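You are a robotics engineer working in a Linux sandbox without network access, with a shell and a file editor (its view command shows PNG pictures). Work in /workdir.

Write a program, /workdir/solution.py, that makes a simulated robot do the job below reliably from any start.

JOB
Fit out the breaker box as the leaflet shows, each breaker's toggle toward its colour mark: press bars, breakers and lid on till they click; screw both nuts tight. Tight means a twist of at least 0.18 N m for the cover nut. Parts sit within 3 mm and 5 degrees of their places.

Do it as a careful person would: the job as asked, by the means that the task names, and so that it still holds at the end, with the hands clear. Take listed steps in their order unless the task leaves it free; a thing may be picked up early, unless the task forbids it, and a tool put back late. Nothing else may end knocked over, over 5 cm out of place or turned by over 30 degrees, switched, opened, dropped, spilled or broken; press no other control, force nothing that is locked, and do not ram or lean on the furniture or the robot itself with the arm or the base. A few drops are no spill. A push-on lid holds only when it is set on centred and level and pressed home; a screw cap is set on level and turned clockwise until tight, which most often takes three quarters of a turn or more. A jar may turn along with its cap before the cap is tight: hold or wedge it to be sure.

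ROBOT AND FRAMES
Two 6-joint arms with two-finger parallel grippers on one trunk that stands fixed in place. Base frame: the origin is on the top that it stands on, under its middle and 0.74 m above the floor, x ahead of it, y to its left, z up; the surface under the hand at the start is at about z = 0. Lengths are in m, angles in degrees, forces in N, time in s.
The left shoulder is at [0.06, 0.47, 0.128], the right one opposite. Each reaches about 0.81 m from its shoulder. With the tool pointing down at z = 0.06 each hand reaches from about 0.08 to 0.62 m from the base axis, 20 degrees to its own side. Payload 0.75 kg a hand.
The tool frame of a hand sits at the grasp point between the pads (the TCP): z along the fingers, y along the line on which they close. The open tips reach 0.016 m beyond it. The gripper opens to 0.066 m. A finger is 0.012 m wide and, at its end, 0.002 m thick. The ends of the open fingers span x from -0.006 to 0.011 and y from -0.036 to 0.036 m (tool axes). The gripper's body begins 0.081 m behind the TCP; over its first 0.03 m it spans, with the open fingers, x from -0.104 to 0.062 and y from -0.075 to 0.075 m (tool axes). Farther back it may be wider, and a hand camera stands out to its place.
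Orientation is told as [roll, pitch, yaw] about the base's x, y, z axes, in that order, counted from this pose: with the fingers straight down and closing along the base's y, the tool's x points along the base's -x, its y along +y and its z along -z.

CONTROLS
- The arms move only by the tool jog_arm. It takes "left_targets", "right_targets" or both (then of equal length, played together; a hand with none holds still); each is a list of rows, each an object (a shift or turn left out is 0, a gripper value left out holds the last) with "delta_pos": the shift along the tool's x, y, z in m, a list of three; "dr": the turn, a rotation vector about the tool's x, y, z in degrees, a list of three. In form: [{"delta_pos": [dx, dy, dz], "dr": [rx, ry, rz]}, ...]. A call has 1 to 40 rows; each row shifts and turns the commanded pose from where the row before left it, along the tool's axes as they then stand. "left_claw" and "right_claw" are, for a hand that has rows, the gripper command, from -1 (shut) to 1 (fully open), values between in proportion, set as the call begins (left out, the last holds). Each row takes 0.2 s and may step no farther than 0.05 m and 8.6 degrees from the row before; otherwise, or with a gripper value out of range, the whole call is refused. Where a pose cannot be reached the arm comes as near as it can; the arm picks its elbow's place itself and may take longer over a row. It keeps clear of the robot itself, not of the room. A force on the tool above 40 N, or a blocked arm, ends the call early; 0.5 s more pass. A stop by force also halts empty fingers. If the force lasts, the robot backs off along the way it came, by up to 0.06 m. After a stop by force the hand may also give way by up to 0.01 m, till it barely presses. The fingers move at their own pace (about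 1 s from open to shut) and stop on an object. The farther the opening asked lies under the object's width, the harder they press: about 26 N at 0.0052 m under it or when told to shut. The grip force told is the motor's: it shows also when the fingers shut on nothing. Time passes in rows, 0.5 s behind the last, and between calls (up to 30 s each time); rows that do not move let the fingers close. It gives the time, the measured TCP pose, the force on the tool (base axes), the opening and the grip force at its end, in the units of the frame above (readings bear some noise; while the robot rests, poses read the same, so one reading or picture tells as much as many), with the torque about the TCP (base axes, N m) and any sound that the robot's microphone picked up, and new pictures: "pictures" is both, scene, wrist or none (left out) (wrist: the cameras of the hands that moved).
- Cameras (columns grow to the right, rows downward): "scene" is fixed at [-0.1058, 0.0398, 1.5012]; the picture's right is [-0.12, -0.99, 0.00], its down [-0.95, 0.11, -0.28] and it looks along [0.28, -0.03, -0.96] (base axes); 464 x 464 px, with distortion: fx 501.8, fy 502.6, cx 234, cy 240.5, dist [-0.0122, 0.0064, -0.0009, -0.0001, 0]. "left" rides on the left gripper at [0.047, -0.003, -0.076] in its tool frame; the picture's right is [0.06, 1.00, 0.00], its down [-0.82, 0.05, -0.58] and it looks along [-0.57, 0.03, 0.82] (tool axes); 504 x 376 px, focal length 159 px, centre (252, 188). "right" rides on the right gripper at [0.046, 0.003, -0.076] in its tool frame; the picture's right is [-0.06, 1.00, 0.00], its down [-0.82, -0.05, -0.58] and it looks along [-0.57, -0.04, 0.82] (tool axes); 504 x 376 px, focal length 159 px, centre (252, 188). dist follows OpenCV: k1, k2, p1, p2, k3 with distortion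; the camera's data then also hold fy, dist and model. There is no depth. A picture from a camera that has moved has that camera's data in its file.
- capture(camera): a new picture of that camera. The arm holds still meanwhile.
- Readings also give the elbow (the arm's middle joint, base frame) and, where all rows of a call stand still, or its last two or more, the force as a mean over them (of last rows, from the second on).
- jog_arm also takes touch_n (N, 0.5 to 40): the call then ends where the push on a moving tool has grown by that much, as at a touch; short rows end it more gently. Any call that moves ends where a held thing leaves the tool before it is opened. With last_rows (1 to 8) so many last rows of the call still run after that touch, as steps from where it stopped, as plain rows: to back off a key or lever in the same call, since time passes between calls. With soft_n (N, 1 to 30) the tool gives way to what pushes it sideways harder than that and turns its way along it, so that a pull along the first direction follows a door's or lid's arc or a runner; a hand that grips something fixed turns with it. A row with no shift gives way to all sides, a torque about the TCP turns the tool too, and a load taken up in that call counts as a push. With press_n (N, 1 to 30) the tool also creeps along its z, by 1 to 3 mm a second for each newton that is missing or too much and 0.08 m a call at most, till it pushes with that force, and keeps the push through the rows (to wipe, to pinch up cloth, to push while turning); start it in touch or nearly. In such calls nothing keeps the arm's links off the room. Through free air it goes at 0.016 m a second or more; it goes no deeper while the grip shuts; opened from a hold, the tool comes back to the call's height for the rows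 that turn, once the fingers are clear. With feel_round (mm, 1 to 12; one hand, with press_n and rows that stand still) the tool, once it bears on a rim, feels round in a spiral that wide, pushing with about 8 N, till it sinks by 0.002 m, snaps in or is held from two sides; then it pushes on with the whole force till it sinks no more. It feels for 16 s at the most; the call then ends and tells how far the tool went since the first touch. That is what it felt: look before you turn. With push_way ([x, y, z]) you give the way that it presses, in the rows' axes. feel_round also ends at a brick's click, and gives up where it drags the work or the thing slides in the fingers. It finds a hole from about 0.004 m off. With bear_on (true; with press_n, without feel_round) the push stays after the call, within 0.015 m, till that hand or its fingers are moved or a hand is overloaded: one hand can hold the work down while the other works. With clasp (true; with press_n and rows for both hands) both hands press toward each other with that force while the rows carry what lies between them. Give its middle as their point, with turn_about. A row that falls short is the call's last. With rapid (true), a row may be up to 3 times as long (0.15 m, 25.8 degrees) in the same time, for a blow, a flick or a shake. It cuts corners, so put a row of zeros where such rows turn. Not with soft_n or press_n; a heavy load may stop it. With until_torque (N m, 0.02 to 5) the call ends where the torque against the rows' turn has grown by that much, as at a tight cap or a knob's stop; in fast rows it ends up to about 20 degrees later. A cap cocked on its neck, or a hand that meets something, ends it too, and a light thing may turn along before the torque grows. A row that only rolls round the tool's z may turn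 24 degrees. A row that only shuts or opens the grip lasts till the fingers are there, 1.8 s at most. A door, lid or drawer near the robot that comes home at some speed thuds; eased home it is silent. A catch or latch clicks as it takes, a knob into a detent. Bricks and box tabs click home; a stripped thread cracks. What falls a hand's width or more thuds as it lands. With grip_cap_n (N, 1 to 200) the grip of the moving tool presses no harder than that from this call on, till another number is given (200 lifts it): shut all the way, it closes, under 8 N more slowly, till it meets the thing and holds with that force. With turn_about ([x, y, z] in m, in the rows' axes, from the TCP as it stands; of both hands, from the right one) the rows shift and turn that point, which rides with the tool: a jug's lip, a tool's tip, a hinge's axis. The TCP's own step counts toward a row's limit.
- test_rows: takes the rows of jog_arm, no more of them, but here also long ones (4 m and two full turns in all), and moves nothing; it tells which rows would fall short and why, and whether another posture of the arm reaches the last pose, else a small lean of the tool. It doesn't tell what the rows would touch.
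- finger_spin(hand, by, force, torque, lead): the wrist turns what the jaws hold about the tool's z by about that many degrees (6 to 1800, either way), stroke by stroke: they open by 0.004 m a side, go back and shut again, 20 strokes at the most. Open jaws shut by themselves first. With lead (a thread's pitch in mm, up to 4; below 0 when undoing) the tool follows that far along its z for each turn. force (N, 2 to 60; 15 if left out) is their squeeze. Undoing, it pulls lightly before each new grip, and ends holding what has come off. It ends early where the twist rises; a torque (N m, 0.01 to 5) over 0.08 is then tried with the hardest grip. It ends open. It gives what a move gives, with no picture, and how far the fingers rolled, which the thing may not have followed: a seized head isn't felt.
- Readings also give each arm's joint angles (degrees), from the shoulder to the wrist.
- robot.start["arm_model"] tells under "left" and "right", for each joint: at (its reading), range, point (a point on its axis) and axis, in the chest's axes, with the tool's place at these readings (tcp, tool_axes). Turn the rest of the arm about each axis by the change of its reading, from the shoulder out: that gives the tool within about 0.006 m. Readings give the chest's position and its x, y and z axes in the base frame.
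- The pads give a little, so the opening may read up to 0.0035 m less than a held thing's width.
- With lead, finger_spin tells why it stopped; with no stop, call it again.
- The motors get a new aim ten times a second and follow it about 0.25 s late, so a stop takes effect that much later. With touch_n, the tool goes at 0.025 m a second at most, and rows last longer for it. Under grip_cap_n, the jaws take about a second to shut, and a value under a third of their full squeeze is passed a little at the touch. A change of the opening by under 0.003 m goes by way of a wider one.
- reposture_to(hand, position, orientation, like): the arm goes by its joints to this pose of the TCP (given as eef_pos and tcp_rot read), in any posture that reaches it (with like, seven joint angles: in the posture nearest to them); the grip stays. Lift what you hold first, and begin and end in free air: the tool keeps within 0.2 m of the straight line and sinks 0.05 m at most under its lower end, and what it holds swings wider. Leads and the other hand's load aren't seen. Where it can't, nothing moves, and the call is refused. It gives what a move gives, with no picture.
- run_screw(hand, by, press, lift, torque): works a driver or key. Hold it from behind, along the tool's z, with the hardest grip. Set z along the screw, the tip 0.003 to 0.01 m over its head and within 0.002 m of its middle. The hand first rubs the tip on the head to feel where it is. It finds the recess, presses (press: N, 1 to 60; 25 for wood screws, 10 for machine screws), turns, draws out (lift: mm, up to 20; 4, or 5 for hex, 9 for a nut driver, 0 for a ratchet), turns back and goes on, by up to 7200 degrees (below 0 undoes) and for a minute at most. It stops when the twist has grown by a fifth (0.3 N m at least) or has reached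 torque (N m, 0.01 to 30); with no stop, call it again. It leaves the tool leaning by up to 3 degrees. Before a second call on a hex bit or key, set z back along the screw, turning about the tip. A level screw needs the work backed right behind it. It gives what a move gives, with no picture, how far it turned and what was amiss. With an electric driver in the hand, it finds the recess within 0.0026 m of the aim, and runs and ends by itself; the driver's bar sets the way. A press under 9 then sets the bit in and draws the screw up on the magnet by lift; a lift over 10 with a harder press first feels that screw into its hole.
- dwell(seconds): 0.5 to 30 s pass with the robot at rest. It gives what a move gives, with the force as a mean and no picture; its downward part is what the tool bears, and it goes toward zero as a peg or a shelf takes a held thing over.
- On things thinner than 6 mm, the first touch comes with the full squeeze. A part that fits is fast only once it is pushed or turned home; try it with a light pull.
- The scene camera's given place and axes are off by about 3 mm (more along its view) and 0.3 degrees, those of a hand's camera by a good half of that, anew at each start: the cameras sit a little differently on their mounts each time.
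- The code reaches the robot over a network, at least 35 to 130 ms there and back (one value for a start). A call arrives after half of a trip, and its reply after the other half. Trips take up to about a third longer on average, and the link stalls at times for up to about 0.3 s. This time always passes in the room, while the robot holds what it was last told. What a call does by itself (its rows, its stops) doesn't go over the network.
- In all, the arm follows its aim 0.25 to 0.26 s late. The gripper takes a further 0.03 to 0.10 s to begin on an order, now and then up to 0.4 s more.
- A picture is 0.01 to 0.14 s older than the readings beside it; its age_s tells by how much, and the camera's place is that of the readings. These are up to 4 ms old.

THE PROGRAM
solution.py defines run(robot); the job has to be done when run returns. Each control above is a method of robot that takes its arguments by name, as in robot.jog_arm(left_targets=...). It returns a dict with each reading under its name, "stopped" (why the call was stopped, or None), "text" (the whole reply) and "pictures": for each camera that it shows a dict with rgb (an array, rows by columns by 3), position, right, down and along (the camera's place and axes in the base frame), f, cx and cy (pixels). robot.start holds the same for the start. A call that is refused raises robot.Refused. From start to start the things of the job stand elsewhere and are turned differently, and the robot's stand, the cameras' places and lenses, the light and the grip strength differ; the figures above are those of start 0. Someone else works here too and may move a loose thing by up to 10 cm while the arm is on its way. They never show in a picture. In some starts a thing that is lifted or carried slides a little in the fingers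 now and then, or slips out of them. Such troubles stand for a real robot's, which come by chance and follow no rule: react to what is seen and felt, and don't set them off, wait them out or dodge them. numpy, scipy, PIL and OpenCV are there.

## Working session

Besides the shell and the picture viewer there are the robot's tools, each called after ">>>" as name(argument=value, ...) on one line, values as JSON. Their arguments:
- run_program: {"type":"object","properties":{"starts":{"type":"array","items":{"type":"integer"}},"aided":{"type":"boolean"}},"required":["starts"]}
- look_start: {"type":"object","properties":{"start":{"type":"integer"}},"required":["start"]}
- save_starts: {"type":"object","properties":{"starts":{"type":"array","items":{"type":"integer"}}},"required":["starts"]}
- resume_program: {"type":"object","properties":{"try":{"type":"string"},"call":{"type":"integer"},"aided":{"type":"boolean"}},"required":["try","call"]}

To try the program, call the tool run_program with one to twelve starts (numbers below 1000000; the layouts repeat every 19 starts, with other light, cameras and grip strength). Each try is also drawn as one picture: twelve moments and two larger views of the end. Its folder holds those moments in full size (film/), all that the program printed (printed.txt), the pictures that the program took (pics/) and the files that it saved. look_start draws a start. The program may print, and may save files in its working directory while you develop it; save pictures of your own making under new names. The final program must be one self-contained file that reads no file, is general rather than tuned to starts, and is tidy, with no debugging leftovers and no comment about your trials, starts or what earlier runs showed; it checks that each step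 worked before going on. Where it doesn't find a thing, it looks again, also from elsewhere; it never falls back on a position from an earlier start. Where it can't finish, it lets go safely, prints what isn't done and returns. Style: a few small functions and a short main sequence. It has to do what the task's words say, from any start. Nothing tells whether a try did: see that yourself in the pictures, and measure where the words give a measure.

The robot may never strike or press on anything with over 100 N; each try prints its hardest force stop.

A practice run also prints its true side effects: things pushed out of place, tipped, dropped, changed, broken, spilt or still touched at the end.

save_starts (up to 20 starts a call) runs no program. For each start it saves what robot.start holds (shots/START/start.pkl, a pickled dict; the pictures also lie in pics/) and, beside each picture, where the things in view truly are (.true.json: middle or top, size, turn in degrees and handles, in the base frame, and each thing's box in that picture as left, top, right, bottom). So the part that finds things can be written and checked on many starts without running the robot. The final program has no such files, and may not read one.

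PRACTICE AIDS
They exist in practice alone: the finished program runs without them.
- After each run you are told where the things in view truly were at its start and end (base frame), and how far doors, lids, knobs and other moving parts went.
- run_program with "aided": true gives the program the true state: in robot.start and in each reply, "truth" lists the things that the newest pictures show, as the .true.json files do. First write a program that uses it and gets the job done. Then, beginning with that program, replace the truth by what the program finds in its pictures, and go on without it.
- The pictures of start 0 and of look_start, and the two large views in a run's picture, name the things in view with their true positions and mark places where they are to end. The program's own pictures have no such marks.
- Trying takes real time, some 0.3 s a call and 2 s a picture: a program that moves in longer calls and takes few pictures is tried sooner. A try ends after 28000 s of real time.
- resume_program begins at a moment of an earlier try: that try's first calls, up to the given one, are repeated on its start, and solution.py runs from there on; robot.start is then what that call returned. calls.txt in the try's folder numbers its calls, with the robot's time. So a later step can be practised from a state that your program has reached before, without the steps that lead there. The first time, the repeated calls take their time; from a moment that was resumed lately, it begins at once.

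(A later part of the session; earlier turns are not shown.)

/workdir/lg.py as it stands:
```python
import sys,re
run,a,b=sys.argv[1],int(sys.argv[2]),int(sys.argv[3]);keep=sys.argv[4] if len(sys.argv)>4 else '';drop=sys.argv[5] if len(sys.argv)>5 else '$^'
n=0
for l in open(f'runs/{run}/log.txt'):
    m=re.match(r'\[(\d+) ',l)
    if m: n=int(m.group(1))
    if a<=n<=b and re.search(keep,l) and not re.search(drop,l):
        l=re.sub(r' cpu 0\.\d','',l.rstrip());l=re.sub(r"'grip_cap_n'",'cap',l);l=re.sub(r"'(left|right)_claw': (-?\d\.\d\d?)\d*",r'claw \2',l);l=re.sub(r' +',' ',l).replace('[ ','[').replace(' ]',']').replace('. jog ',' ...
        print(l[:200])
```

```bash
cd /workdir; cat src/a_geom.py src/b_solid.py src/c_vision.py src/c2_search.py
```

```text
import collections
import contextlib
import itertools
import re

import cv2
import numpy as np
from scipy.ndimage import gaussian_filter
from scipy.spatial.transform import Rotation

MM = 0.001
UP = np.array([0.0, 0.0, 1.0])


# ---------------------------------------------------------------- poses (4 x 4 matrices)

def turn(x=0.0, y=0.0, z=0.0):
    """Turn about the fixed x, y and z axes, in that order (degrees)."""
    return pose(Rotation.from_euler("xyz", [x, y, z], degrees=True).as_matrix())


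def shift(x=0.0, y=0.0, z=0.0):
    return pose(np.eye(3), [x, y, z])


def pose(axes, origin=(0.0, 0.0, 0.0)):
    T = np.eye(4)
    T[:3, :3], T[:3, 3] = axes, origin
    return T


def inv(T):
    return pose(T[:3, :3].T, -T[:3, :3].T @ T[:3, 3])


def place(T, points):
    return np.asarray(points, float) @ T[:3, :3].T + T[:3, 3]


def nudged(T, step):
    """T shifted by step[:3] and turned about its own origin by step[3:] (outer axes, radians)."""
    return pose(Rotation.from_rotvec(step[3:]).as_matrix() @ T[:3, :3], T[:3, 3] + step[:3])


def step_between(A, B):
    """The step that nudges A into B."""
    return np.r_[B[:3, 3] - A[:3, 3], Rotation.from_matrix(B[:3, :3] @ A[:3, :3].T).as_rotvec()]


def apart(A, B):
    """Distance (m) and angle (degrees) between two poses."""
    step = step_between(A, B)
    return np.linalg.norm(step[:3]), np.degrees(np.linalg.norm(step[3:]))


def heading(T):
    return np.degrees(np.arctan2(T[1, 0], T[0, 0]))


def raised(T, height):
    return shift(z=height) @ T


def unit(v):
    return v / np.maximum(np.linalg.norm(v, axis=-1, keepdims=True), 1e-12)


DOWN = turn(y=180)  # the tool with its fingers straight down, closing along y


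# ---------------------------------------------------------------- arm kinematics

def spin(axis, angle):
    c, s = np.cos(angle), np.sin(angle)
    i, j = (axis + 1) % 3, (axis + 2) % 3
    T = np.eye(4)
    T[i, i], T[i, j], T[j, i], T[j, j] = c, -s, s, c
    return T


UPPER_ARM, FOREARM, HAND = (0.06, 0.3), 0.3, 0.1997
JOINT_AXES = (2, 1, 1, 0, 1, 0)
LINKS = (shift(), shift(), shift(UPPER_ARM[0], 0, UPPER_ARM[1]), shift(), shift(FOREARM), shift())
FLANGE = shift(HAND) @ turn(y=90)
JOINT_RANGE = np.radians([[-170, -100, -76, -170, -100, -170], [170, 67, 84, 170, 122, 170]])


def chain(shoulder, q):
    """The frames of the six joints and, last, of the tool."""
    T, frames = shift(*shoulder), []
    for link, axis, angle in zip(LINKS, JOINT_AXES, q):
        T = T @ link @ spin(axis, angle)
        frames.append(T)
    return frames + [T @ FLANGE]


def jacobian(shoulder, q):
    frames = chain(shoulder, q)
    axes = np.array([T[:3, axis] for T, axis in zip(frames, JOINT_AXES)])
    levers = frames[-1][:3, 3] - np.array([T[:3, 3] for T in frames[:-1]])
    return np.c_[np.cross(axes, levers), axes].T


def joints_for(shoulder, T):
    """Joint angles for a tool pose; a pose out of reach gives the stretched arm."""
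    wrist = T[:3, 3] - HAND * T[:3, 2] - shoulder
    out, upper = np.hypot(*wrist[:2]), np.hypot(*UPPER_ARM)
    span, offset = np.linalg.norm(wrist), np.arctan2(*UPPER_ARM)
    bend = np.arccos(np.clip((span ** 2 - upper ** 2 - FOREARM ** 2) / (2 * upper * FOREARM), -1, 1))
    lead = np.arctan2(FOREARM * np.sin(bend), upper + FOREARM * np.cos(bend))
    q = [np.arctan2(wrist[1], wrist[0]), np.arctan2(out, wrist[2]) - lead - offset, bend + offset - np.pi / 2]
    R = (spin(2, q[0]) @ spin(1, q[1] + q[2])).T[:3, :3] @ T[:3, :3] @ FLANGE[:3, :3].T
    return np.r_[q, np.arctan2(R[1, 0], -R[2, 0]), np.arccos(np.clip(R[0, 0], -1, 1)), np.arctan2(R[0, 1], R[0, 2])]


# ---------------------------------------------------------------- shapes

WHITE, GREY, DARK, BLACK = (215, 210, 205), (190, 185, 180), (85, 85, 85), (35, 33, 32)
BLUE, RED, YELLOW, GREEN = (60, 100, 160), (175, 50, 55), (225, 185, 55), (45, 115, 45)
BRASS, ORANGE, STEEL = (175, 130, 55), (215, 105, 40), (185, 180, 150)
WOOD, MAT, LABEL = (190, 150, 100), (80, 110, 85), (232, 227, 222)
SIDE_LIGHT = 0.62


class Solid:
    """A convex upright prism, given in mm: its outline (anticlockwise), bottom, top and colours."""

    def __init__(self, outline, bottom, top, colour, sides=None, frame=np.eye(4)):
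        outline, n = np.asarray(outline, float) * MM, len(outline)
        low, high = (np.c_[outline, np.full(n, z * MM)] for z in (bottom, top))
        normals = np.r_[[UP, -UP], unit(np.cross(np.roll(low, -1, 0) - low, UP))]
        edges = [np.stack([high, np.roll(high, -1, 0)], 1)]
        if top - bottom > 0.5:
            edges += [np.stack([low, np.roll(low, -1, 0)], 1), np.stack([low, high], 1)]
        self.corners, self.edges = place(frame, np.r_[low, high]), place(frame, np.concatenate(edges))
        self.normals = normals @ frame[:3, :3].T
        self.offsets = (self.normals * place(frame, np.r_[high[:1], low[:1], low])).sum(1)
        self.colours = np.array([colour] * 2 + [sides or colour] * n, float)


class Shape:
    def __init__(self, *solids):
        self.solids = solids
        self.edges = np.concatenate([s.edges for s in solids])
        corners = np.concatenate([s.corners for s in solids])
        self.low, self.high = corners.min(0), corners.max(0)
        bulky = [s for s in solids if np.ptp(s.corners, axis=0).min() > MM]
        self.normals, self.offsets = (np.concatenate([getattr(s, k) for s in bulky]) for k in ("normals", "offsets"))
        self.firsts = np.cumsum([0] + [len(s.offsets) for s in bulky[:-1]])


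def block(x, y, z, colour, sides=None, frame=np.eye(4)):
    """A cuboid; x, y and z are ranges in mm, a single number being a half width."""
    (x0, x1), (y0, y1), (z0, z1) = (sorted(r) if np.ndim(r) else (-r, r) for r in (x, y, z))
    return Solid([(x0, y0), (x1, y0), (x1, y1), (x0, y1)], z0, z1, colour, sides, frame)


def rod(x, y, radius, z, colour, sides=None):
    angles = np.arange(12) * np.pi / 6
    return Solid(np.c_[x + radius * np.cos(angles), y + radius * np.sin(angles)], *z, colour, sides)


def fence(x, y, half_x, half_y, wall, z, colour, inside=None):
    """Four walls round the point x, y, with the given outer half sizes."""
    walls = []
    for s in (-1, 1):
        walls += [block((x + s * half_x, x + s * (half_x - wall)), (y - half_y, y + half_y), z, colour),
                  block((x - half_x, x + half_x), (y + s * half_y, y + s * (half_y - wall)), z, colour)]
        walls[-2].colours[4 + s], walls[-1].colours[3 - s] = (inside or colour,) * 2
    return walls


def around(middle, half):
    return middle - half, middle + half


# ---------------------------------------------------------------- pictures

class View:
    """One picture with its camera; self.pose maps the camera's axes into the base frame."""

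    def __init__(self, picture):
        axes = np.array([picture[k] for k in ("right", "down", "along")], float).T
        self.pose = pose(Rotation.from_matrix(axes).as_matrix(), picture["position"])
        self.focal = np.array([picture["f"], picture.get("fy", picture["f"])], float)
        self.centre = np.array([picture["cx"], picture["cy"]]) - 0.5
        self.rgb = np.asarray(picture["rgb"], np.float32)
        if picture.get("dist") is not None:
            K = np.array([[self.focal[0], 0, self.centre[0]], [0, self.focal[1], self.centre[1]], [0, 0, 1]])
            self.rgb = cv2.undistort(self.rgb, K, np.asarray(picture["dist"], float))
        self.size = np.array(self.rgb.shape[1::-1])
        self.hidden = np.zeros(self.rgb.shape[:2], np.float32)

    def project(self, points):
        """Pixels and depths of points."""
        local = place(inv(self.pose), points)
        return local[..., :2] / np.maximum(local[..., 2:], 1e-4) * self.focal + self.centre, local[..., 2]

    def rays(self, uv):
        flat = (uv - self.centre) / self.focal
        return np.concatenate([flat, np.ones_like(flat[..., :1])], -1) @ self.pose[:3, :3].T

    def at_height(self, uv, z):
        rays = self.rays(np.asarray(uv, float))
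        return self.pose[:3, 3] + rays * (z - self.pose[2, 3]) / np.minimum(rays[..., 2:], -1e-3)

    def inside(self, uv, margin=0):
        return np.all((uv >= margin) & (uv <= self.size - 1 - margin), -1)


def sample(image, uv):
    uv = np.asarray(uv, np.float32)
    return cv2.remap(image, uv[..., 0], uv[..., 1], cv2.INTER_LINEAR, borderMode=cv2.BORDER_REPLICATE)


def cast(view, bodies, uv):
    """Colour, depth and index of the body that each pixel sees; bodies are (shape, pose) pairs."""
    flat = uv.reshape(-1, 2)
    rays, (u, v) = view.rays(flat), flat.T.copy()
    depth, owner = np.full(len(flat), 9.0), np.full(len(flat), -1)
    colour = np.tile(WOOD, (len(flat), 1)).astype(np.float32)
    for index, (shape, T) in enumerate(bodies):
        eye = place(inv(T), view.pose[:3, 3])
        for solid in shape.solids:
            corners, far = view.project(place(T, solid.corners))
            if far.max() < 0.005:
                continue
            (u0, v0), (u1, v1) = (corners.min(0), corners.max(0)) if far.min() > 0.005 else ((-1e9,) * 2, (1e9,) * 2)
            near = np.flatnonzero((u >= u0) & (u <= u1) & (v >= v0) & (v <= v1))
            if not len(near):
                continue
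            normals = solid.normals @ T[:3, :3].T
            slope = normals @ rays[near].T + 1e-12
            reach = (solid.offsets - solid.normals @ eye)[:, None] / slope
            entries = np.where(slope < 0, reach, -9.0)
            entry = entries.max(0)
            hit = (entry < np.where(slope > 0, reach, 9.0).min(0)) & (entry > 0) & (entry < depth[near])
            shaded = solid.colours * (SIDE_LIGHT + (1 - SIDE_LIGHT) * normals[:, 2:])
            depth[near[hit]], owner[near[hit]] = entry[hit], index
            colour[near[hit]] = shaded[entries[:, hit].argmax(0)]
    shape = uv.shape[:-1]
    return colour.reshape(*shape, 3), depth.reshape(shape), owner.reshape(shape)


# ---------------------------------------------------------------- matching a shape's edges with a picture

STEP, HALF = 0.5, 7  # an edge's profile: its spacing in pixels, and its points on either side
CHANNELS = np.array([[0.5, 0.65, 0.35], [0.75, -0.75, 0.0], [0.3, 0.3, -0.6]], np.float32).T


def edge_points(view, bodies, spacing):
    """Points along the bodies' edges, evenly spread in the picture, with the edges' directions."""
    ends = np.concatenate([place(T, shape.edges) for shape, T in bodies])
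    lengths = np.linalg.norm(ends[:, 1] - ends[:, 0], axis=1)
    counts = np.ceil(lengths / MM).astype(int)
    edge = np.repeat(np.arange(len(ends)), counts)
    share = (np.arange(len(edge)) - np.repeat(np.cumsum(counts) - counts, counts) + 0.5) / counts[edge]
    along = (ends[:, 1] - ends[:, 0])[edge]
    points = ends[edge, 0] + share[:, None] * along
    uv, depth = view.project(points)
    tangent = view.project(points + 0.01 * along / counts[edge, None])[0] - uv
    seen = view.inside(uv, 3) & (depth > 0.02)
    travelled = np.cumsum(100 * np.linalg.norm(tangent, axis=1) * seen) // spacing
    keep = np.flatnonzero(np.diff(travelled, prepend=0) > 0)
    return points[keep], unit(tangent[keep]) @ [[0, 1], [-1, 0]]


def edge_matches(view, bodies, others, reach, scale=1.0, spacing=3.0):
    """For points on the visible edges: how well the picture agrees at each shift across the edge."""
    points, normal = edge_points(view, bodies, spacing * scale)
    if len(points):
        uv, depth = view.project(points)
        colour, seen, _ = cast(view, bodies + others, uv[:, None] + normal[:, None] * [[-0.3], [0.3]])
        keep = (seen.max(1) > depth - 0.7 * MM) & (np.abs(colour[:, 0] - colour[:, 1]).sum(1) > 30)
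        keep &= sample(view.hidden, uv[None])[0] == 0
        points, normal = points[keep], normal[keep]
    if len(points) < 4:
        return None
    uv = view.project(points)[0]

    def across(count, step=STEP):
        return uv[:, None] + normal[:, None] * (np.arange(-count, count + 1) * step * scale)[:, None]

    drawn = cast(view, bodies + others, across(2 * HALF + 6, STEP / 2) + normal[:, None] * STEP * scale / 4)[0]
    drawn = cv2.GaussianBlur(drawn @ CHANNELS, (13, 1), 3.0)
    expected = (drawn[:, 7:-4:2] + drawn[:, 8:-3:2] - drawn[:, 3:-8:2] - drawn[:, 4:-7:2]) / 2
    image = view.rgb if scale == 1 else cv2.GaussianBlur(view.rgb, (0, 0), 0.7 * np.sqrt(scale ** 2 - 1))
    shifts = int(np.ceil(reach / (STEP * scale)))
    line, sideways = across(HALF + shifts + 1), (normal @ [[0, 1], [-1, 0]])[:, None] * scale
    real = sum(sample(image, line + k * sideways) for k in (-1, 0, 1)) @ CHANNELS / 3
    real = real[:, 2:] - real[:, :-2]
    real[sample(view.hidden, line[:, 1:-1]) > 0] = 0
    window = np.hanning(2 * HALF + 3)[1:-1].astype(np.float32)
    slid = np.lib.stride_tricks.sliding_window_view(real, 2 * HALF + 1, axis=1)
    agreement = np.einsum("nsck,nkc->ns", slid, expected * window[:, None])
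    energy = np.lib.stride_tricks.sliding_window_view((real ** 2).sum(2), 2 * HALF + 1, axis=1) @ window
    agreement /= np.sqrt((energy + EDGE_NOISE) * ((expected ** 2).sum(2) @ window + 1)[:, None])
    return points, normal / (STEP * scale), np.maximum(agreement, 0) ** 2


EDGE_NOISE = 500.0


def pixel_rates(view, points, normal, origin):
    """How far each point moves across its edge for a shift of its body and a turn about origin."""
    uv, depth = view.project(points)
    local = np.c_[normal * view.focal, -(normal * (uv - view.centre)).sum(1)] / depth[:, None]
    rates = local @ view.pose[:3, :3].T
    return np.c_[rates, np.cross(points - origin, rates)]


def read_curves(curves, shifts):
    """The curves' values at the shifts (trials by points), zero beyond their ends."""
    padded = np.pad(curves, ((0, 0), (1, 1)))
    return padded[np.arange(len(curves)), np.clip(np.rint(shifts + padded.shape[1] // 2), 0, padded.shape[1] - 1).astype(int)]


def peaks_near(curves, shifts, width):
    """Each curve's best peak near its shift: place and height."""
    middle, rows = curves.shape[1] // 2, np.arange(len(curves))
    offsets = np.arange(1, curves.shape[1] - 1) - middle
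    is_peak = (curves[:, 1:-1] >= curves[:, :-2]) & (curves[:, 1:-1] > curves[:, 2:])
    best = (curves[:, 1:-1] * is_peak * np.exp(-0.5 * ((offsets - shifts[:, None]) / width) ** 2)).argmax(1)
    left, top, right = (curves[rows, best + k] for k in range(3))
    return offsets[best] + 0.5 * (right - left) / np.maximum(2 * top - left - right, 1e-6), top * is_peak[rows, best]


def spread(shifts_mm, turns_deg):
    """The covariance of a pose with these standard errors (one number or three for each)."""
    return np.diag(np.r_[np.ones(3) * shifts_mm * MM, np.radians(np.ones(3) * turns_deg)] ** 2)


def best_step(curves, rates, prior, rng):
    """Search the likely pose steps for the one at which most edges agree with the picture."""
    weight, mean, cov = np.linalg.inv(prior), np.zeros(6), prior
    for width in (3.0, 2.0, 1.5, 1.0, 0.5):
        steps = np.r_[[mean], mean + rng.standard_normal((700, 6)) @ np.linalg.cholesky(cov).T]
        smooth = cv2.GaussianBlur(curves, (13, 1), width)
        merit = read_curves(smooth, steps @ rates.T).mean(1) - 0.002 * ((steps @ weight) * steps).sum(1)
        best = steps[np.argsort(-merit)[:20]]
        mean, cov = best[:4].mean(0), np.cov(best.T) + 0.03 * cov
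    return mean


class Fit:
    """The pose of a group of bodies in a picture, found from a guess with covariance prior.

    bodies are (shape, pose in the group's frame); others hide them or lie behind them.
    score is the mean agreement of the visible edges, from 0 to 1."""

    def __init__(self, view, bodies, guess, prior, others=(), passes=((8, 1.0), (3, 1.0), (2, 1.0))):
        self.pose, self.cov, self.score, self.count = guess, prior, 0.0, 0
        self.evidence = np.zeros((6, 6))
        rng, weight = np.random.default_rng(0), np.linalg.inv(prior)
        for reach, scale in passes:
            found = edge_matches(view, [(s, self.pose @ T) for s, T in bodies], list(others), reach, scale)
            if found is None:
                self.score, self.count = 0.0, 0
                return
            points, normal, curves = found
            rates, gone = pixel_rates(view, points, normal, self.pose[:3, 3]), step_between(guess, self.pose)
            step = best_step(curves, rates, self.cov_to_search(prior, rates, reach / scale), rng) if reach > 3 else np.zeros(6)
            for width in (2.5, 1.8, 1.2, 1.0):
                peak, height = peaks_near(curves, rates @ step, width)
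                trust = height ** 2 * np.exp(-0.5 * ((peak - rates @ step) / width) ** 2)
                self.evidence = (rates.T * trust) @ rates / (2.0 + 0.03 * trust.sum())
                pull = rates.T @ (trust * peak) / (2.0 + 0.03 * trust.sum())
                step = np.linalg.solve(self.evidence + weight, pull - weight @ gone)
            self.pose, self.cov = nudged(self.pose, step), np.linalg.inv(self.evidence + weight)
            self.score, self.count = read_curves(curves, (rates @ step)[None]).mean(), len(points)

    @staticmethod
    def cov_to_search(prior, rates, reach):
        return np.linalg.inv(np.linalg.inv(prior) + rates.T @ rates / len(rates) / (reach / STEP / 1.5) ** 2)


# ---------------------------------------------------------------- searching the table for a shape

TABLE = np.array([[0.06, -0.76], [0.68, 0.76]])  # corners of the area that is searched


def clearness(view, points, hidden):
    """How well a picture shows these points: near, from above and not hidden."""
    uv, depth = view.project(points)
    way = view.pose[:3, 3] - points
    distance = np.linalg.norm(way, axis=-1)
    free = (1 - sample(hidden, uv)) * view.inside(uv, 2) * (depth > 0.02)
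    return free * (way[..., 2] / distance) ** 6 * (view.focal[0] * MM / distance) ** 2


def silhouettes(view, bodies):
    """The pixels that the fingers or the bodies take up."""
    mask = np.zeros_like(view.hidden)
    for shape, T in bodies:
        for solid in shape.solids:
            uv, depth = view.project(place(T, np.linspace(solid.edges[:, 0], solid.edges[:, 1], 12).reshape(-1, 3)))
            if depth.max() > 0.02:
                cv2.fillConvexPoly(mask, cv2.convexHull(uv[depth > 0.005].clip(-9000, 9000).round().astype(np.int32)), 1)
    return np.maximum(view.hidden, cv2.dilate(mask, np.ones((3, 3))))


def slopes(image):
    """An image's colour slopes along both axes, scaled to about one at every clear edge."""
    smooth = cv2.GaussianBlur(image[..., :3] @ CHANNELS, (0, 0), 0.8)
    both = np.dstack([cv2.Sobel(smooth, -1, 1, 0), cv2.Sobel(smooth, -1, 0, 1)]) / 8
    return both / np.sqrt(cv2.GaussianBlur((both ** 2).sum(2), (0, 0), 1) + 12)[..., None]


def rarity(view, mask):
    """How rare each pixel's colour is in the picture, from 0 to 1: small parts stand out by that."""
    logs = np.log(cv2.GaussianBlur(view.rgb, (0, 0), 1) + 15) @ CHANNELS * [3, 22, 22] + [-10, 20, 20]
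    bins = logs.clip(0, 39).astype(int) @ [1600, 40, 1]
    counts = gaussian_filter(np.bincount(bins.ravel(), 1 - mask.ravel(), 40 ** 3).reshape(40, 40, 40), 0.8)
    return np.float32(1 / (1 + (counts.ravel()[bins] / 60) ** 2))


def layer(views, masks, cell, height):
    """The slopes and the rarity of what lies at this height, pieced together from the pictures; rows run along x."""
    grid = np.stack(np.meshgrid(*(np.arange(*ends, cell) for ends in TABLE.T), [height], indexing="ij"), -1)[:, :, 0]
    total, weights = 0, 3e-3
    for view, mask in zip(views, masks):
        weight = cv2.erode(clearness(view, grid, mask), np.ones((3, 3))).astype(np.float32)[..., None]
        image = sample(np.dstack([cv2.GaussianBlur(view.rgb, (0, 0), 0.25 * cell / MM), rarity(view, mask)]), view.project(grid)[0])
        total, weights = total + weight * np.dstack([slopes(image), image[..., 3]]), weights + weight
    return total / weights


def portrait(shape, rest, half, cell):
    """The shape's colours and footprint from straight above, and the height of the top at or beside each cell."""
    size, eye = 2 * int(half / cell) + 1, 5.0
    view = View(dict(right=(0, 1, 0), down=(1, 0, 0), along=-UP, position=eye * UP, f=3 * eye / cell,
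                     cx=1.5 * size, cy=1.5 * size, rgb=np.zeros((1, 1, 3))))
    colours, depth, owner = cast(view, [(shape, rest)], np.dstack(np.meshgrid(*[np.arange(3.0 * size)] * 2)))
    colours[owner < 0] = np.mean([MAT, MAT, MAT, WOOD], 0)
    heights = cv2.dilate(np.where(owner < 0, 0, eye - depth), np.ones((11, 11)))[1::3, 1::3]
    image = np.dstack([colours, owner == 0])
    return cv2.resize(image, (size, size), interpolation=cv2.INTER_AREA), np.round(heights / 0.012) * 0.012


def likely_poses(views, masks, shape, rest, yaws, count):
    """Where, outside the masks, the shape best matches the pictures, lying as rest says."""
    radius = np.linalg.norm(place(rest, shape.edges)[..., :2], axis=-1).max()
    cell = np.clip(radius / 16, 2 * MM, 3 * MM) if radius < 0.1 else 5 * MM
    colours, heights = portrait(shape, rest, radius + 4 * cell, cell)
    edges = np.linalg.norm(slopes(colours), axis=2)
    layers = {h: layer(views, masks, cell, h) for h in np.unique(heights) if edges[heights == h].sum() > 0.2 * edges.sum()}
    best, best_yaw, middle = -1, 0, [len(colours) // 2] * 2
    for yaw in np.arange(0, yaws, 130 * cell / radius):
        turning = cv2.getRotationMatrix2D(middle, yaw, 1)
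        turned = cv2.warpAffine(colours, turning, heights.shape, borderMode=cv2.BORDER_REPLICATE)
        level = cv2.warpAffine(heights, turning, heights.shape, flags=cv2.INTER_NEAREST)
        outline, footprint = slopes(turned), turned[..., 3] * (radius < 0.04) / turned[..., 3].sum()
        pattern = np.dstack([outline / (outline ** 2)[np.isin(level, list(layers))].sum(), 0.5 * footprint])
        match = sum(cv2.matchTemplate(image[..., k], pattern[..., k] * (level == h)[..., None], cv2.TM_CCORR)
                    for h, image in layers.items() for k in (slice(3), slice(3, 7)))
        best, best_yaw = np.maximum(best, match), np.where(match > best, yaw, best_yaw)
    peaks = np.argwhere((best == cv2.dilate(best, np.ones((9, 9)))) & (best > 0.15))
    peaks = peaks[np.argsort(-best[tuple(peaks.T)])[:count]]
    return [shift(*TABLE[0] + cell * (peak + middle)) @ turn(z=best_yaw[tuple(peak)]) @ rest for peak in peaks]


def hue_error(view, shape, T, others):
    """How far the picture's hues on the body are from the body's own."""
    uv = view.project(place(T, shape.edges.reshape(-1, 3)))[0]
    uv = np.dstack(np.meshgrid(*np.linspace(uv.min(0), uv.max(0), 50).T))
    colours, _, owner = cast(view, [(shape, T)] + others, uv)
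    own = (owner == 0) & view.inside(uv) & (sample(view.hidden, uv) == 0)
    return np.linalg.norm(unit(sample(view.rgb, uv)[own] + 20) - unit(colours[own] + 20), axis=1).mean() if own.any() else 1.0
```

```bash
cd /workdir; cat dev.py; ls runs runs/018_start21
```

```text
import pickle,json,time,glob,sys,os
exec(open('/workdir/core.py').read())
from PIL import Image
np.set_printoptions(suppress=True,linewidth=200,precision=2)
NAMES={'earth terminal bar':BARS[0],'neutral terminal bar':BARS[1],'main breaker block':MAIN,'twenty amp breaker':BREAKERS[BLUE],'ten amp breaker':BREAKERS[RED],'sixteen amp breaker':BREAKERS[YELLOW],'busbar comb':COMB,'breaker box cover':COVER,'cover nut':NUT,'window lid':LID}
def fmt(s): return '%s %s'%((s[:3]*1e3).round(1),np.degrees(s[3:]).round(1))
def tpose(t):
    k=NAMES[t['name']];R=turn(z=t['yaw']+90)
    if t['tilt']>60: R=R@k.fallen@(turn(z=180) if k is MAIN else HERE)
    return shift(*t['centre'])@R@shift(z=-t['size'][2]/2)
def asview(d):
    v=View.__new__(View);v.__dict__.update(d);v.rgb=v.rgb.astype(np.float32);v.hidden=v.hidden.astype(np.float32);return v
def pack(v):
    d=dict(v.__dict__);d['rgb']=d['rgb'].astype(np.uint8);d['hidden']=d['hidden'].astype(np.uint8);return d
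_s=open('/workdir/dv.py').read();exec(_s[_s.index('def overlay'):_s.index('def relocate')])
class Fake:
    def __init__(s,n): s.start=pickle.load(open(f'/workdir/shots/{n}/start.pkl','rb'))
def fixed_for(b,box,leaf=0.):
    b.box=box;floor=raised(box,-BOARD_TOP)
    b.fixed=[(BOX,box),(BOARD,box),(HOLDER,box@shift(.195)),(LEAFLET,floor@shift(.263,leaf)),(BRACKETS,box),(WALLS,shift(*floor[:2,3])),(STAND,HERE),*((ARM_BASE,shift(*a.shoulder[:2])) for a in b.arms)]
def truth_of(n):
    T=[t for c in('scene','left','right') for t in json.load(open(f'/workdir/shots/{n}/pics/000_{c}.true.json'))['things']]
    for f in glob.glob(f'/workdir/runs/015_start{n}/survey.pkl'): T+=pickle.load(open(f,'rb'))['truth']
    out=[]
    for t in T:
        if not any(o['name']==t['name'] and np.linalg.norm(np.subtract(o['centre'],t['centre']))<.01 for o in out): out.append(t)
    return out
_h=open('/workdir/hooks.py').read();exec(_h[_h.index('def _restore'):_h.index('class _Proxy')])
def look_of(run,pic):
    """bench, arm, view as they were at that picture of a run folder"""
    run=run if '/' in run else 'runs/'+run
    d=next(l for l in pickle.load(open(run+'/looks.pkl','rb')) if l['pic']==pic)
    f=[f for f in sorted(glob.glob(run+'/pics/*.png'),key=lambda f:int(os.path.basename(f).split('_')[0])) if not os.path.basename(f).startswith('000')][pic-1]
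    b=Bench(Fake(0));_restore(b,d);a=next(a for a in b.arms if a.name==d['arm']);assert a.name in f,f
    j=json.load(open(f[:-4]+'.json'));j['rgb']=np.array(Image.open(f).convert('RGB'));b.truth=d['truth'];b.file=f
    return b,a,a.aim(View(j))
runs:
002_start17
003_start11
004_start0
005_start0
006_start0
007_start0
008_start2
009_start2
010_start0
011_start0
011_start1
011_start2
011_start3
012_start0
012_start1
012_start2
012_start3
012_start4
012_start5
013_start0
013_start1
013_start2
013_start3
013_start4
013_start5
014_start0
014_start1
014_start2
014_start3
014_start4
014_start5
015_start0
015_start1
015_start12
015_start13
015_start17
015_start18
015_start2
015_start3
015_start4
015_start5
015_start7
015_start9
016_start0
016_start1
017_start0
017_start1
018_start19
018_start21

runs/018_start21:
calls.txt
ck0.pkl
ck1.pkl
ck10.pkl
ck11.pkl
ck12.pkl
ck2.pkl
ck3.pkl
ck4.pkl
ck5.pkl
ck6.pkl
ck7.pkl
ck8.pkl
ck9.pkl
film
film.png
log.txt
looks.pkl
moves.pkl
pics
printed.txt
solution.py
```

```bash
cd /workdir; python3 lg.py 018_start21 370 475
```

```text
[370 540] look pic 96 left [324.6 48.9 123] yaw -90.1 tilt 30.1
[370 540] sight True 0.63 n1995 [-0.1 0.3 -0.2] [0 0 -0]
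[371 542] l 3 {claw -1.0} [323.3 49.7 122.7] F [1 -0 3] Tz -0.08 gap 0.0
[372 543] l 1 [322.3 48.7 116] F [1 -1 2] Tz -0.05 gap 0.0
[372 543] < settle True [0.2 -0.7 0.1] [-0.1 -0.1 -0]
[373 544] l 4 [321.9 48.5 103.5] F [0 -1 8] Tz -0.1 gap 0.0 HEARD snap
[374 546] l 4 [321.8 49.1 130.1] F [-0 -0 -5] Tz 0.08 gap 0.0
[374 546] ==== STEP 11 cover open 0 cpu 91
[374 546] < plan cover left cost 1.3 lean 5 w 52 final True from [363.2 438.8 7.7] yaw -93.0 tilt 0.4 to [317.5 22.5 22.5] yaw 179.9 tilt 0.0
[375 552] l 30 {claw 1.0} [312.2 17.2 156.3] F [-5 8 -2] Tz 0.0 gap 65.5
[376 552] look pic 97 left [318.2 18.2 152.6] yaw 90.0 tilt 5.1
[376 552] sight True 0.54 n2257 [-0.3 0.4 -0.1] [0.1 0 -0.1]
[376 552] > pick_up
[377 557] l 18 {claw 1.0} [366.9 436 133.8] F [7 -0 1] Tz 0.03 gap 65.5
[378 557] look pic 98 left [367.7 436.5 132.2] yaw 177.0 tilt 4.9
[378 557] refit cover 0.87 (0.87) [-1.1 -0.1 0.6] [0.4 0.3 0] | true-est [-0.3 1.2 0.4] yaw -93 tilt 0
[379 558] l 1 [365.2 438.2 134.2] F [7 1 1] Tz 0.0 gap 65.5
[380 559] l 3 [364.7 438.9 112.5] F [1 0 3] Tz 0.02 gap 65.5
[381 560] l 1 [363.6 438.7 111] F [0 -0 3] Tz -0.02 gap 65.5
[382 561] l 1 [363.9 437.9 108.9] F [-6 1 -1] Tz 0.06 gap 65.5
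[382 561] < settle False [-1.2 -0.4 -0.6] [0.1 0 0.3]
[383 561] look pic 99 left [364.7 438.2 107.5] yaw 177.3 tilt 4.8
[383 561] refit cover 0.86 (0.86) [-0.1 -0.3 -0.2] [0 0 -0.1] | true-est [-0.2 1.5 0.6] yaw -93 tilt 0
[384 563] l 4 [363.8 438 89.6] F [1 -1 3] Tz -0.01 gap 65.5
[385 564] l 1 [363.8 438.1 86] F [1 -0 2] Tz -0.03 gap 65.5
[386 565] l 3 {claw -1.0} [363.7 438.2 85] F [-2 -1 3] Tz 0.02 gap 52.2
[387 567] l 8 [364.2 438.1 130.3] F [1 -0 -7] Tz -0.02 gap 52.2
[388 567] look pic 100 left [365.1 438.8 129] yaw 177.0 tilt 3.4
[388 567] < check_hold d1.5 0.79 n1253 [-0.3 -0.1 0.1] [-0 -0 -0.1] | true-est [-0.2 1.2 1.1] yaw -93 tilt 1
[388 567] < pick_up True cpu 1.0
[388 567] > insert
[389 572] l 20 [312 22.3 193.4] F [4 -6 0] Tz 0.01 gap 52.2
[389 572] > take_aim
[390 572] look pic 101 left [318.1 23.5 190] yaw 89.8 tilt 4.9
[390 572] sight True 0.33 n1254 [-0.1 -0 -0.3] [0 0 -0]
[390 572] < check_hold d0.1 0.74 n1249 [0 -0 0] [0.1 -0 -0] | true-est [-2.6 1.8 0.5] yaw -180 tilt 1
[390 572] < check_hold d3.0 0.74 n1254 [-0 -0 0] [0.1 -0 -0] | true-est [-2.6 1.8 0.5] yaw -180 tilt 1
[391 573] l 1 [310.2 18.6 179.7] F [-0 0 -0] Tz 0.0 gap 52.2
[392 574] l 1 [311.1 19 179.3] F [-4 4 -2] Tz -0.01 gap 52.2
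[392 574] < settle True [-0.7 -0.5 -3.1] [0.2 0.2 -0.2]
[393 576] l 8 [312.6 19.8 127.4] F [-0 -1 1] Tz 0.01 gap 52.2
[393 576] > take_aim
[394 576] look pic 102 left [318.2 21.2 123.7] yaw 89.5 tilt 4.4
[394 576] sight True 0.35 n1173 [0.2 0.1 -0.1] [-0 0 0]
[394 576] < check_hold d0.1 0.75 n1245 [0 -0 0] [0.1 -0 -0] | true-est [-2.3 1.8 0.5] yaw -180 tilt 0
[394 576] < check_hold d3.0 0.76 n1245 [-0 -0 0] [0.1 -0 -0] | true-est [-2.3 1.8 0.5] yaw -180 tilt 0
[395 578] l 1 [312.7 20.2 121.8] F [3 -6 -0] Tz -0.02 gap 52.2
[396 578] l 1 [311 19.1 121.7] F [-2 6 -4] Tz -0.01 gap 52.2
[397 579] l 1 [311.8 17.6 122] F [1 -2 -1] Tz 0.0 gap 52.2
[398 580] l 1 [311.6 20.1 119.1] F [4 -8 -2] Tz 0.04 gap 52.2
[399 581] l 1 [312 21.2 120.5] F [2 -4 -5] Tz -0.04 gap 52.2
[399 581] < settle False [0 2 -3.1] [0.4 0 0.1]
[400 582] l 6 [311.2 20.3 113.4] F [2 -1 1] Tz -0.02 gap 52.2
[401 584] l 6 [311.4 20 106.4] F [1 -2 1] Tz 0.01 gap 52.2
[402 586] l 5 [311.6 19.9 101.5] F [0 -2 7] Tz -0.02 gap 52.2
[402 586] < sink h 0.0 off [-0.6 1.1 -0.2] [0.3 0.1 -0]
[403 586] l 1 [311.6 19.9 101.5] F [-2 1 3] Tz 0.04 gap 52.2
[403 586] > let_go
[404 588] l 3 {claw 0.73} [311.8 21 101.6] F [-3 4 -1] Tz -0.02 gap 57.0
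[405 589] l 5 [311.2 22.7 144.9] F [1 -0 -4] Tz 0.03 gap 57.0
[405 589] < insert None cpu 1.5
[406 591] l 3 {claw 1.0} [311.4 22.2 148.3] F [-1 1 -4] Tz -0.02 gap 65.9
[406 591] > look_at_seat
[407 591] look pic 103 left [317.3 23.6 144.6] yaw 90.1 tilt 4.4
[407 591] < look_at_seat 0.87 [-0.3 0.6 1.1] [-0.1 0.1 0.1] | true-est [-2.5 2.5 0.2] yaw -180 tilt 0
[407 591] ==== STEP 12 nut open 0 cpu 94
[407 591] < plan nut left cost 4.9 lean 0 w 25 final True from [509.6 202.7 6.8] yaw -179.6 tilt 0.0 to [317.7 147.5 86.6] yaw -150.1 tilt 0.0 cpu 3.1
[407 591] > pick_up
[408 597] l 13 {claw 0.24} [505.9 197.5 83.1] F [1 -2 2] Tz 0.01 gap 41.1
[409 597] look pic 104 left [508.6 199 79.9] yaw 90.3 tilt 0.1
[409 597] refit nut 0.51 (0.51) [-1 -1.5 -0.3] [-0 0 -1.1] | true-est [-1.7 1.8 3.4] yaw 0 tilt 0
[410 598] l 1 [504.8 197.6 81.1] F [-9 5 -1] Tz -0.01 gap 41.1
[411 599] l 3 [505.5 195.1 51.5] F [1 -0 3] Tz -0.01 gap 41.1
[411 599] < settle True [-0.6 -0.2 -0.3] [0 0.3 -0.2]
[412 599] look pic 105 left [508 196.5 48.3] yaw 89.1 tilt 0.3
[412 599] refit nut 0.49 (0.49) [-0.4 -0.3 0.6] [-0 -0 -0.2] | true-est [-1.2 2.1 2.8] yaw 0 tilt 0
[413 601] l 4 [506.6 193.7 32.4] F [2 -1 2] Tz 0.01 gap 41.1
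[414 602] l 1 [505.9 194.3 29.5] F [5 -3 1] Tz -0.04 gap 41.1
[415 603] l 3 {claw -1.0} [505.8 194.4 29.3] F [3 -2 1] Tz 0.0 gap 25.2
[416 605] l 8 [506.8 194 77.5] F [0 0 -4] Tz 0.0 gap 25.2
[417 605] look pic 106 left [509.5 195.5 74.3] yaw 89.3 tilt 0.1
[417 605] < check_hold d1.5 0.51 n73 [0.3 0 -0.2] [0 0.6 -0] | true-est [-1.5 2.4 2.6] yaw 1 tilt 0
[417 605] < pick_up True
[417 605] > insert
[418 608] l 11 [314.9 141.3 137.3] F [6 -6 0] Tz -0.01 gap 25.2
[418 608] > take_aim
[419 608] look pic 107 left [320.4 142.9 135.2] yaw 119.8 tilt 0.8
[419 608] sight True 0.76 n555 [0.7 -0.6 -0.4] [0 -0 0]
[419 608] < check_hold d0.1 0.44 n74 [-0 0.1 -0] [-0 0 0] | true-est [-3.6 3.1 1] yaw 31 tilt 1
[419 608] < check_hold d3.0 0.46 n73 [-0.5 0.2 0.5] [-0.1 -0.1 0] | true-est [-3.6 3.1 1] yaw 31 tilt 1
[420 609] l 1 [313.8 142.6 134] F [2 -1 3] Tz -0.03 gap 25.2
[420 609] < settle True [-0.3 0.7 0.2] [0.2 -0.2 -0]
[421 610] l 2 [313.7 142.4 123.7] F [1 -1 3] Tz 0.01 gap 25.2
[421 610] > take_aim
[422 610] look pic 108 left [319.8 143.5 121.2] yaw 119.9 tilt 0.8
[422 610] sight True 0.79 n523 [0 0.1 0.1] [0 -0 -0]
[422 610] < check_hold d0.1 0.46 n73 [-0 0.1 -0] [-0 0 -0] | true-est [-3.2 3.9 1.4] yaw 31 tilt 1
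[422 610] < check_hold d3.0 0.47 n74 [-0.1 0.1 0.2] [-0.1 0.7 0] | true-est [-3.2 3.9 1.4] yaw 31 tilt 1
[423 611] l 2 [313.5 142.1 116.3] F [-1 -0 1] Tz -0.04 gap 25.2
[424 612] l 1 [314.8 141.7 116.8] F [-5 5 -1] Tz 0.01 gap 25.2
[425 613] l 1 [314.9 141.6 116.8] F [1 -2 1] Tz 0.0 gap 25.2
[426 613] l 1 [314.1 142 115.6] F [4 -5 3] Tz -0.01 gap 25.2
[427 614] l 1 [314.4 141.8 117.2] F [0 1 -4] Tz 0.02 gap 25.2
[427 614] < settle False [0.1 0 -2.4] [0 0.2 -0]
[428 616] l 6 [314.7 141.5 110.3] F [3 -3 3] Tz 0.01 gap 25.2
[429 617] l 4 [314.6 141.3 109.5] F [-0 -0 1] Tz -0.01 gap 25.2
[429 617] < sink h 1.7 off [0.3 -0.7 1.7] [-0.4 -0.2 -0]
[430 618] l 1 [314.5 141.7 108.9] F [-2 1 -1] Tz 0.02 gap 25.2
[430 618] > let_go
[431 619] l 3 {claw -0.09} [314.2 141.6 108.9] F [-0 1 0] Tz 0.01 gap 30.0
[432 621] l 5 [313.4 142 148.8] F [1 0 -3] Tz -0.01 gap 30.0
[432 621] < insert None
[432 621] > screw_tight
[433 627] l 27 {claw 1.0} [311.3 146.4 137.7] F [-0 -1 3] Tz -0.04 gap 65.9
[433 627] > look_at_seat
[434 627] look pic 109 left [317.4 147.6 135.5] yaw -72.7 tilt 0.3
[434 627] sight True 0.78 n922 [0.4 -0.1 0.5] [-0 -0.1 -0]
[434 627] < look_at_seat 0.53 [0 0.9 -1.1] [-0.7 -0 -0.3] | true-est [-2.7 2.5 0.4] yaw 32 tilt 0
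[435 629] l 4 {claw 0.21} [310.5 148.1 125] F [1 -1 4] Tz 0.0 gap 40.0
[436 630] l 1 [312.1 146.9 122.5] F [-2 1 0] Tz -0.06 gap 40.0
[437 631] l 1 [311.6 147.3 121.3] F [1 -1 2] Tz -0.01 gap 40.0
[437 631] < settle True [0.2 0.1 -0.6] [-0.2 0.2 -0.1]
[438 632] l 4 [310.6 146.9 100.3] F [0 -0 3] Tz 0.02 gap 40.0
[439 633] l 1 [310.5 147 100] F [2 -0 2] Tz 0.05 gap 40.0
[439 633] < settle True [-0.7 -1.2 -1.9] [0.2 -0.1 -0.1]
[440 635] l 3 {claw -1.0} [310.7 147.5 99.7] F [1 -3 6] Tz 0.0 gap 24.1
[441 638] l 14 {'until_torque': 0.15} [309.6 147.6 98.7] F [-1 -0 5] Tz 0.05 gap 23.3
[442 639] l 3 {claw 0.21} [310.4 148.3 98.7] F [0 -2 4] Tz 0.0 gap 40.3
[443 643] l 14 [309.9 148.8 98.7] F [-1 -0 2] Tz 0.03 gap 40.3
[443 643] < twist False
[444 643] l 1 [312.4 147.3 99.7] F [-5 6 -0] Tz -0.03 gap 40.3
[444 643] < settle True [0.9 -0.8 -2.5] [0.3 -0.1 0]
[445 645] l 3 {claw -1.0} [312.6 147.1 99.8] F [-6 7 1] Tz -0.05 gap 23.7
[446 648] l 14 {'until_torque': 0.15} [312.1 146.7 99] F [-5 6 0] Tz 0.07 gap 23.3
[447 650] l 3 {claw 0.21} [313.5 146.3 98.8] F [-2 0 1] Tz 0.01 gap 40.3
[448 653] l 14 [315.3 146.8 99.2] F [-2 2 -1] Tz -0.02 gap 40.3
[448 653] < twist False
[449 654] l 1 [313 148.3 98.7] F [6 -6 1] Tz -0.04 gap 40.3
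[450 655] l 1 [311.7 148.7 98.8] F [5 -4 2] Tz 0.0 gap 40.0
[450 655] < settle False [0.2 0.6 -3.4] [0.1 -0.1 0.9]
[451 656] l 3 {claw -1.0} [310.3 148.9 98.7] F [4 -3 -0] Tz -0.02 gap 24.1
[452 660] l 14 {'until_torque': 0.15} [309.6 147.9 98.6] F [6 -4 0] Tz 0.0 gap 23.3
[453 662] l 3 {claw 0.21} [308.2 149.1 98.9] F [3 -3 -0] Tz -0.01 gap 40.3
[454 665] l 14 [308 149 99] F [3 -3 -0] Tz 0.0 gap 40.3
[454 665] < twist False
[455 666] l 1 [310 148.9 100] F [-3 4 -1] Tz 0.0 gap 40.3
[456 667] l 1 [312.4 148 100.7] F [-3 4 -1] Tz 0.02 gap 40.3
[456 667] < settle False [0.9 -0.1 -1.5] [-0.3 -0.2 0.1]
[457 668] l 3 {claw -1.0} [312.1 147.1 101.1] F [-4 4 0] Tz 0.08 gap 23.7
[458 672] l 14 {'until_torque': 0.15} [312.6 147 100.2] F [-1 1 3] Tz 0.03 gap 23.3
[459 673] l 3 {claw 0.21} [313.1 147.1 100.2] F [-2 2 -0] Tz 0.03 gap 40.3
[460 676] l 14 [314 146.7 100.2] F [-1 1 1] Tz -0.05 gap 40.3
[460 676] < twist False
[461 677] l 1 [312 147.6 98.7] F [4 -5 2] Tz -0.08 gap 40.3
[461 677] < settle True [0.5 -0.5 -3.6] [-0.4 0 -0.1]
[462 678] l 3 {claw -1.0} [311.7 147.9 98.6] F [5 -7 3] Tz -0.04 gap 24.4
[463 682] l 14 {'until_torque': 0.15} [310.6 147.5 98.6] F [5 -5 1] Tz 0.09 gap 23.3 HEARD pop
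[464 684] l 3 {claw 0.21} [310.1 148 98.6] F [1 -1 -1] Tz 0.04 gap 40.3
[465 687] l 14 [309.3 148.1 98.7] F [2 -2 -0] Tz -0.01 gap 40.3
[465 687] < twist False
[466 688] l 1 [310.9 148.1 98.8] F [-4 2 -1] Tz -0.05 gap 40.3
[466 688] < settle True [-0.6 0 -3.5] [-0.4 0 -0.2]
[467 689] l 3 {claw -1.0} [311.7 147.3 99.9] F [-4 3 0] Tz 0.07 gap 24.1
[468 693] l 14 {'until_torque': 0.15} [312.7 147.1 99.5] F [-2 2 0] Tz 0.04 gap 23.7
[469 694] l 3 {claw 0.21} [312.8 146.9 99.6] F [-2 2 -1] Tz -0.02 gap 40.0
[470 698] l 14 [313.6 146.5 100.5] F [-1 0 -1] Tz -0.03 gap 40.0
[470 698] < twist False
[471 698] l 1 [312.3 147.4 99.2] F [4 -4 -0] Tz -0.03 gap 40.0
[471 698] < settle True [0.8 -0.7 -3.1] [-0.5 -0.1 0.3]
[472 700] l 3 {claw -1.0} [311.6 148 99] F [3 -3 -0] Tz 0.04 gap 24.4
[473 704] l 14 {'until_torque': 0.15} [310.2 147.7 98.7] F [-0 0 0] Tz -0.16 gap 23.7 STOPPED stopped in row 14 (left hand): the torque grew by the amount asked; the commanded pose is now the measured
[474 706] l 3 {claw 0.21} [310.1 147.5 98.8] F [0 0 -1] Tz -0.01 gap 40.3
[475 709] l 13 [310.7 147.8 98.7] F [0 -0 1] Tz -0.01 gap 40.3
[475 709] < twist True
```

```bash
cd /workdir; python3 lg.py 018_start19 0 700 'STEP|PRINT|HEARD|> press|sink' | cut -c1-130
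```

```text
[69 116] ==== STEP 0 earth bar open 0 cpu 64
[92 176] r 3 [198.1 33.6 38.3] F [2 3 17] Tz -0.07 gap 10.8 HEARD snap
[92 176] < sink h 0.0 off [0.1 0.7 1] [0.4 -0.1 -0.1]
[94 179] ==== STEP 1 neutral bar open 0 cpu 66
[114 212] l 4 [196.4 -79.7 38.9] F [-0 5 12] Tz 0.0 gap 10.8 HEARD snap
[114 212] < sink h 0.0 off [0.7 -1.2 -0.4] [-0.3 -0.2 0]
[116 215] ==== STEP 2 main block open 0 cpu 68
[140 250] r 4 [264.3 34.2 78] F [1 2 15] Tz -0.13 gap 44.5 HEARD snap
[140 250] < sink h 0.0 off [0.1 1.3 0.9] [0.3 -0.3 0]
[142 252] ==== STEP 3 blue breaker open 0 cpu 69
[160 280] r 6 [264.6 12.2 78.9] F [1 3 14] Tz 0.0 gap 44.2 HEARD snap
[160 280] < sink h 0.0 off [0.4 1.4 0.5] [0.3 0.3 -0.1]
[162 283] ==== STEP 4 red breaker open 0 cpu 71
[181 308] r 5 [265.1 -4.9 79.6] F [3 5 15] Tz 0.24 gap 44.2 HEARD snap
[181 308] < sink h 0.0 off [0.3 2 0.1] [0.4 -0.1 0.1]
[183 311] ==== STEP 5 yellow breaker open 0 cpu 73
[202 337] r 5 [265 -22.4 79.3] F [-1 0 12] Tz 0.0 gap 44.2 HEARD snap
[202 337] < sink h 0.0 off [0.1 1.4 0.2] [0.2 0.1 -0.1]
[204 340] ==== STEP 6 yellow breaker open 0 cpu 75
[227 368] < sink h 2.4 off [-0.1 -1 -0.1] [-0.1 0.1 -0]
[236 377] r 4 [264.5 -42.4 78.6] F [-3 -4 6] Tz -0.12 gap 44.2 HEARD snap
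[236 377] < sink h 0.0 off [-0.5 0.9 0.1] [0.2 0 0.1]
[238 380] r 5 [266 -43.7 118.5] F [-2 -0 -4] Tz 0.01 gap 50.2 HEARD pop
[238 380] > press yellow breaker
[245 387] r 4 [274.8 -35.7 100.7] F [1 2 9] Tz -0.05 gap 0.0 HEARD snap
[246 389] ==== STEP 7 blue breaker open 0 cpu 78
[267 423] r 6 [265.5 -61.2 79.9] F [3 3 8] Tz 0.05 gap 44.2 HEARD snap
[267 423] < sink h 0.0 off [0.2 0.8 0.3] [0.4 -0.2 -0.1]
[269 426] ==== STEP 8 red breaker open 0 cpu 81
[289 455] r 5 [267.3 -86.2 78.7] F [0 -2 11] Tz -0.03 gap 44.2 HEARD snap
[289 455] < sink h 0.0 off [0 1.3 -0.1] [0.1 0 -0]
[291 458] ==== STEP 9 yellow breaker open 0 cpu 83
[312 481] r 1 [267.4 -104.1 100.7] F [0 -0 -6] Tz 0.0 gap 44.2 HEARD pop
[317 489] r 4 [267.3 -104.4 78.5] F [-2 -3 2] Tz -0.06 gap 44.2 HEARD snap
[317 489] < sink h 0.0 off [0.1 -0.1 0] [0.1 0 0.2]
[319 492] > press red breaker
[327 501] r 4 [268.9 -85 93.8] F [-0 -3 16] Tz -0.04 gap 0.0 HEARD snap
[328 502] ==== STEP 10 comb open 0 cpu 85
[350 528] < sink h 2.2 off [0.5 1.3 2.2] [0.3 -0.1 -0.2]
[357 536] ==== STEP 11 cover open 0 cpu 88
[385 580] < sink h 1.5 off [-0.2 1.3 1.5] [0.1 -0.2 0]
[390 585] ==== STEP 12 nut open 0 cpu 92
[417 623] < sink h 0.1 off [0.5 1.6 0.1] [-0.1 -0 0.1]
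[476 736] ==== STEP 13 nut open 0 cpu 95
[501 771] < sink h 0.5 off [0.1 -1 0.5] [-0.2 -0 -0.1]
[564 890] ==== STEP 14 lid open 0 cpu 100
[591 928] l 3 [262.4 -28.5 115.3] F [-1 4 16] Tz 0.03 gap 10.9 HEARD snap
[591 928] < sink h 0.0 off [-0.4 0.4 0.1] [0 -0.1 0]
```

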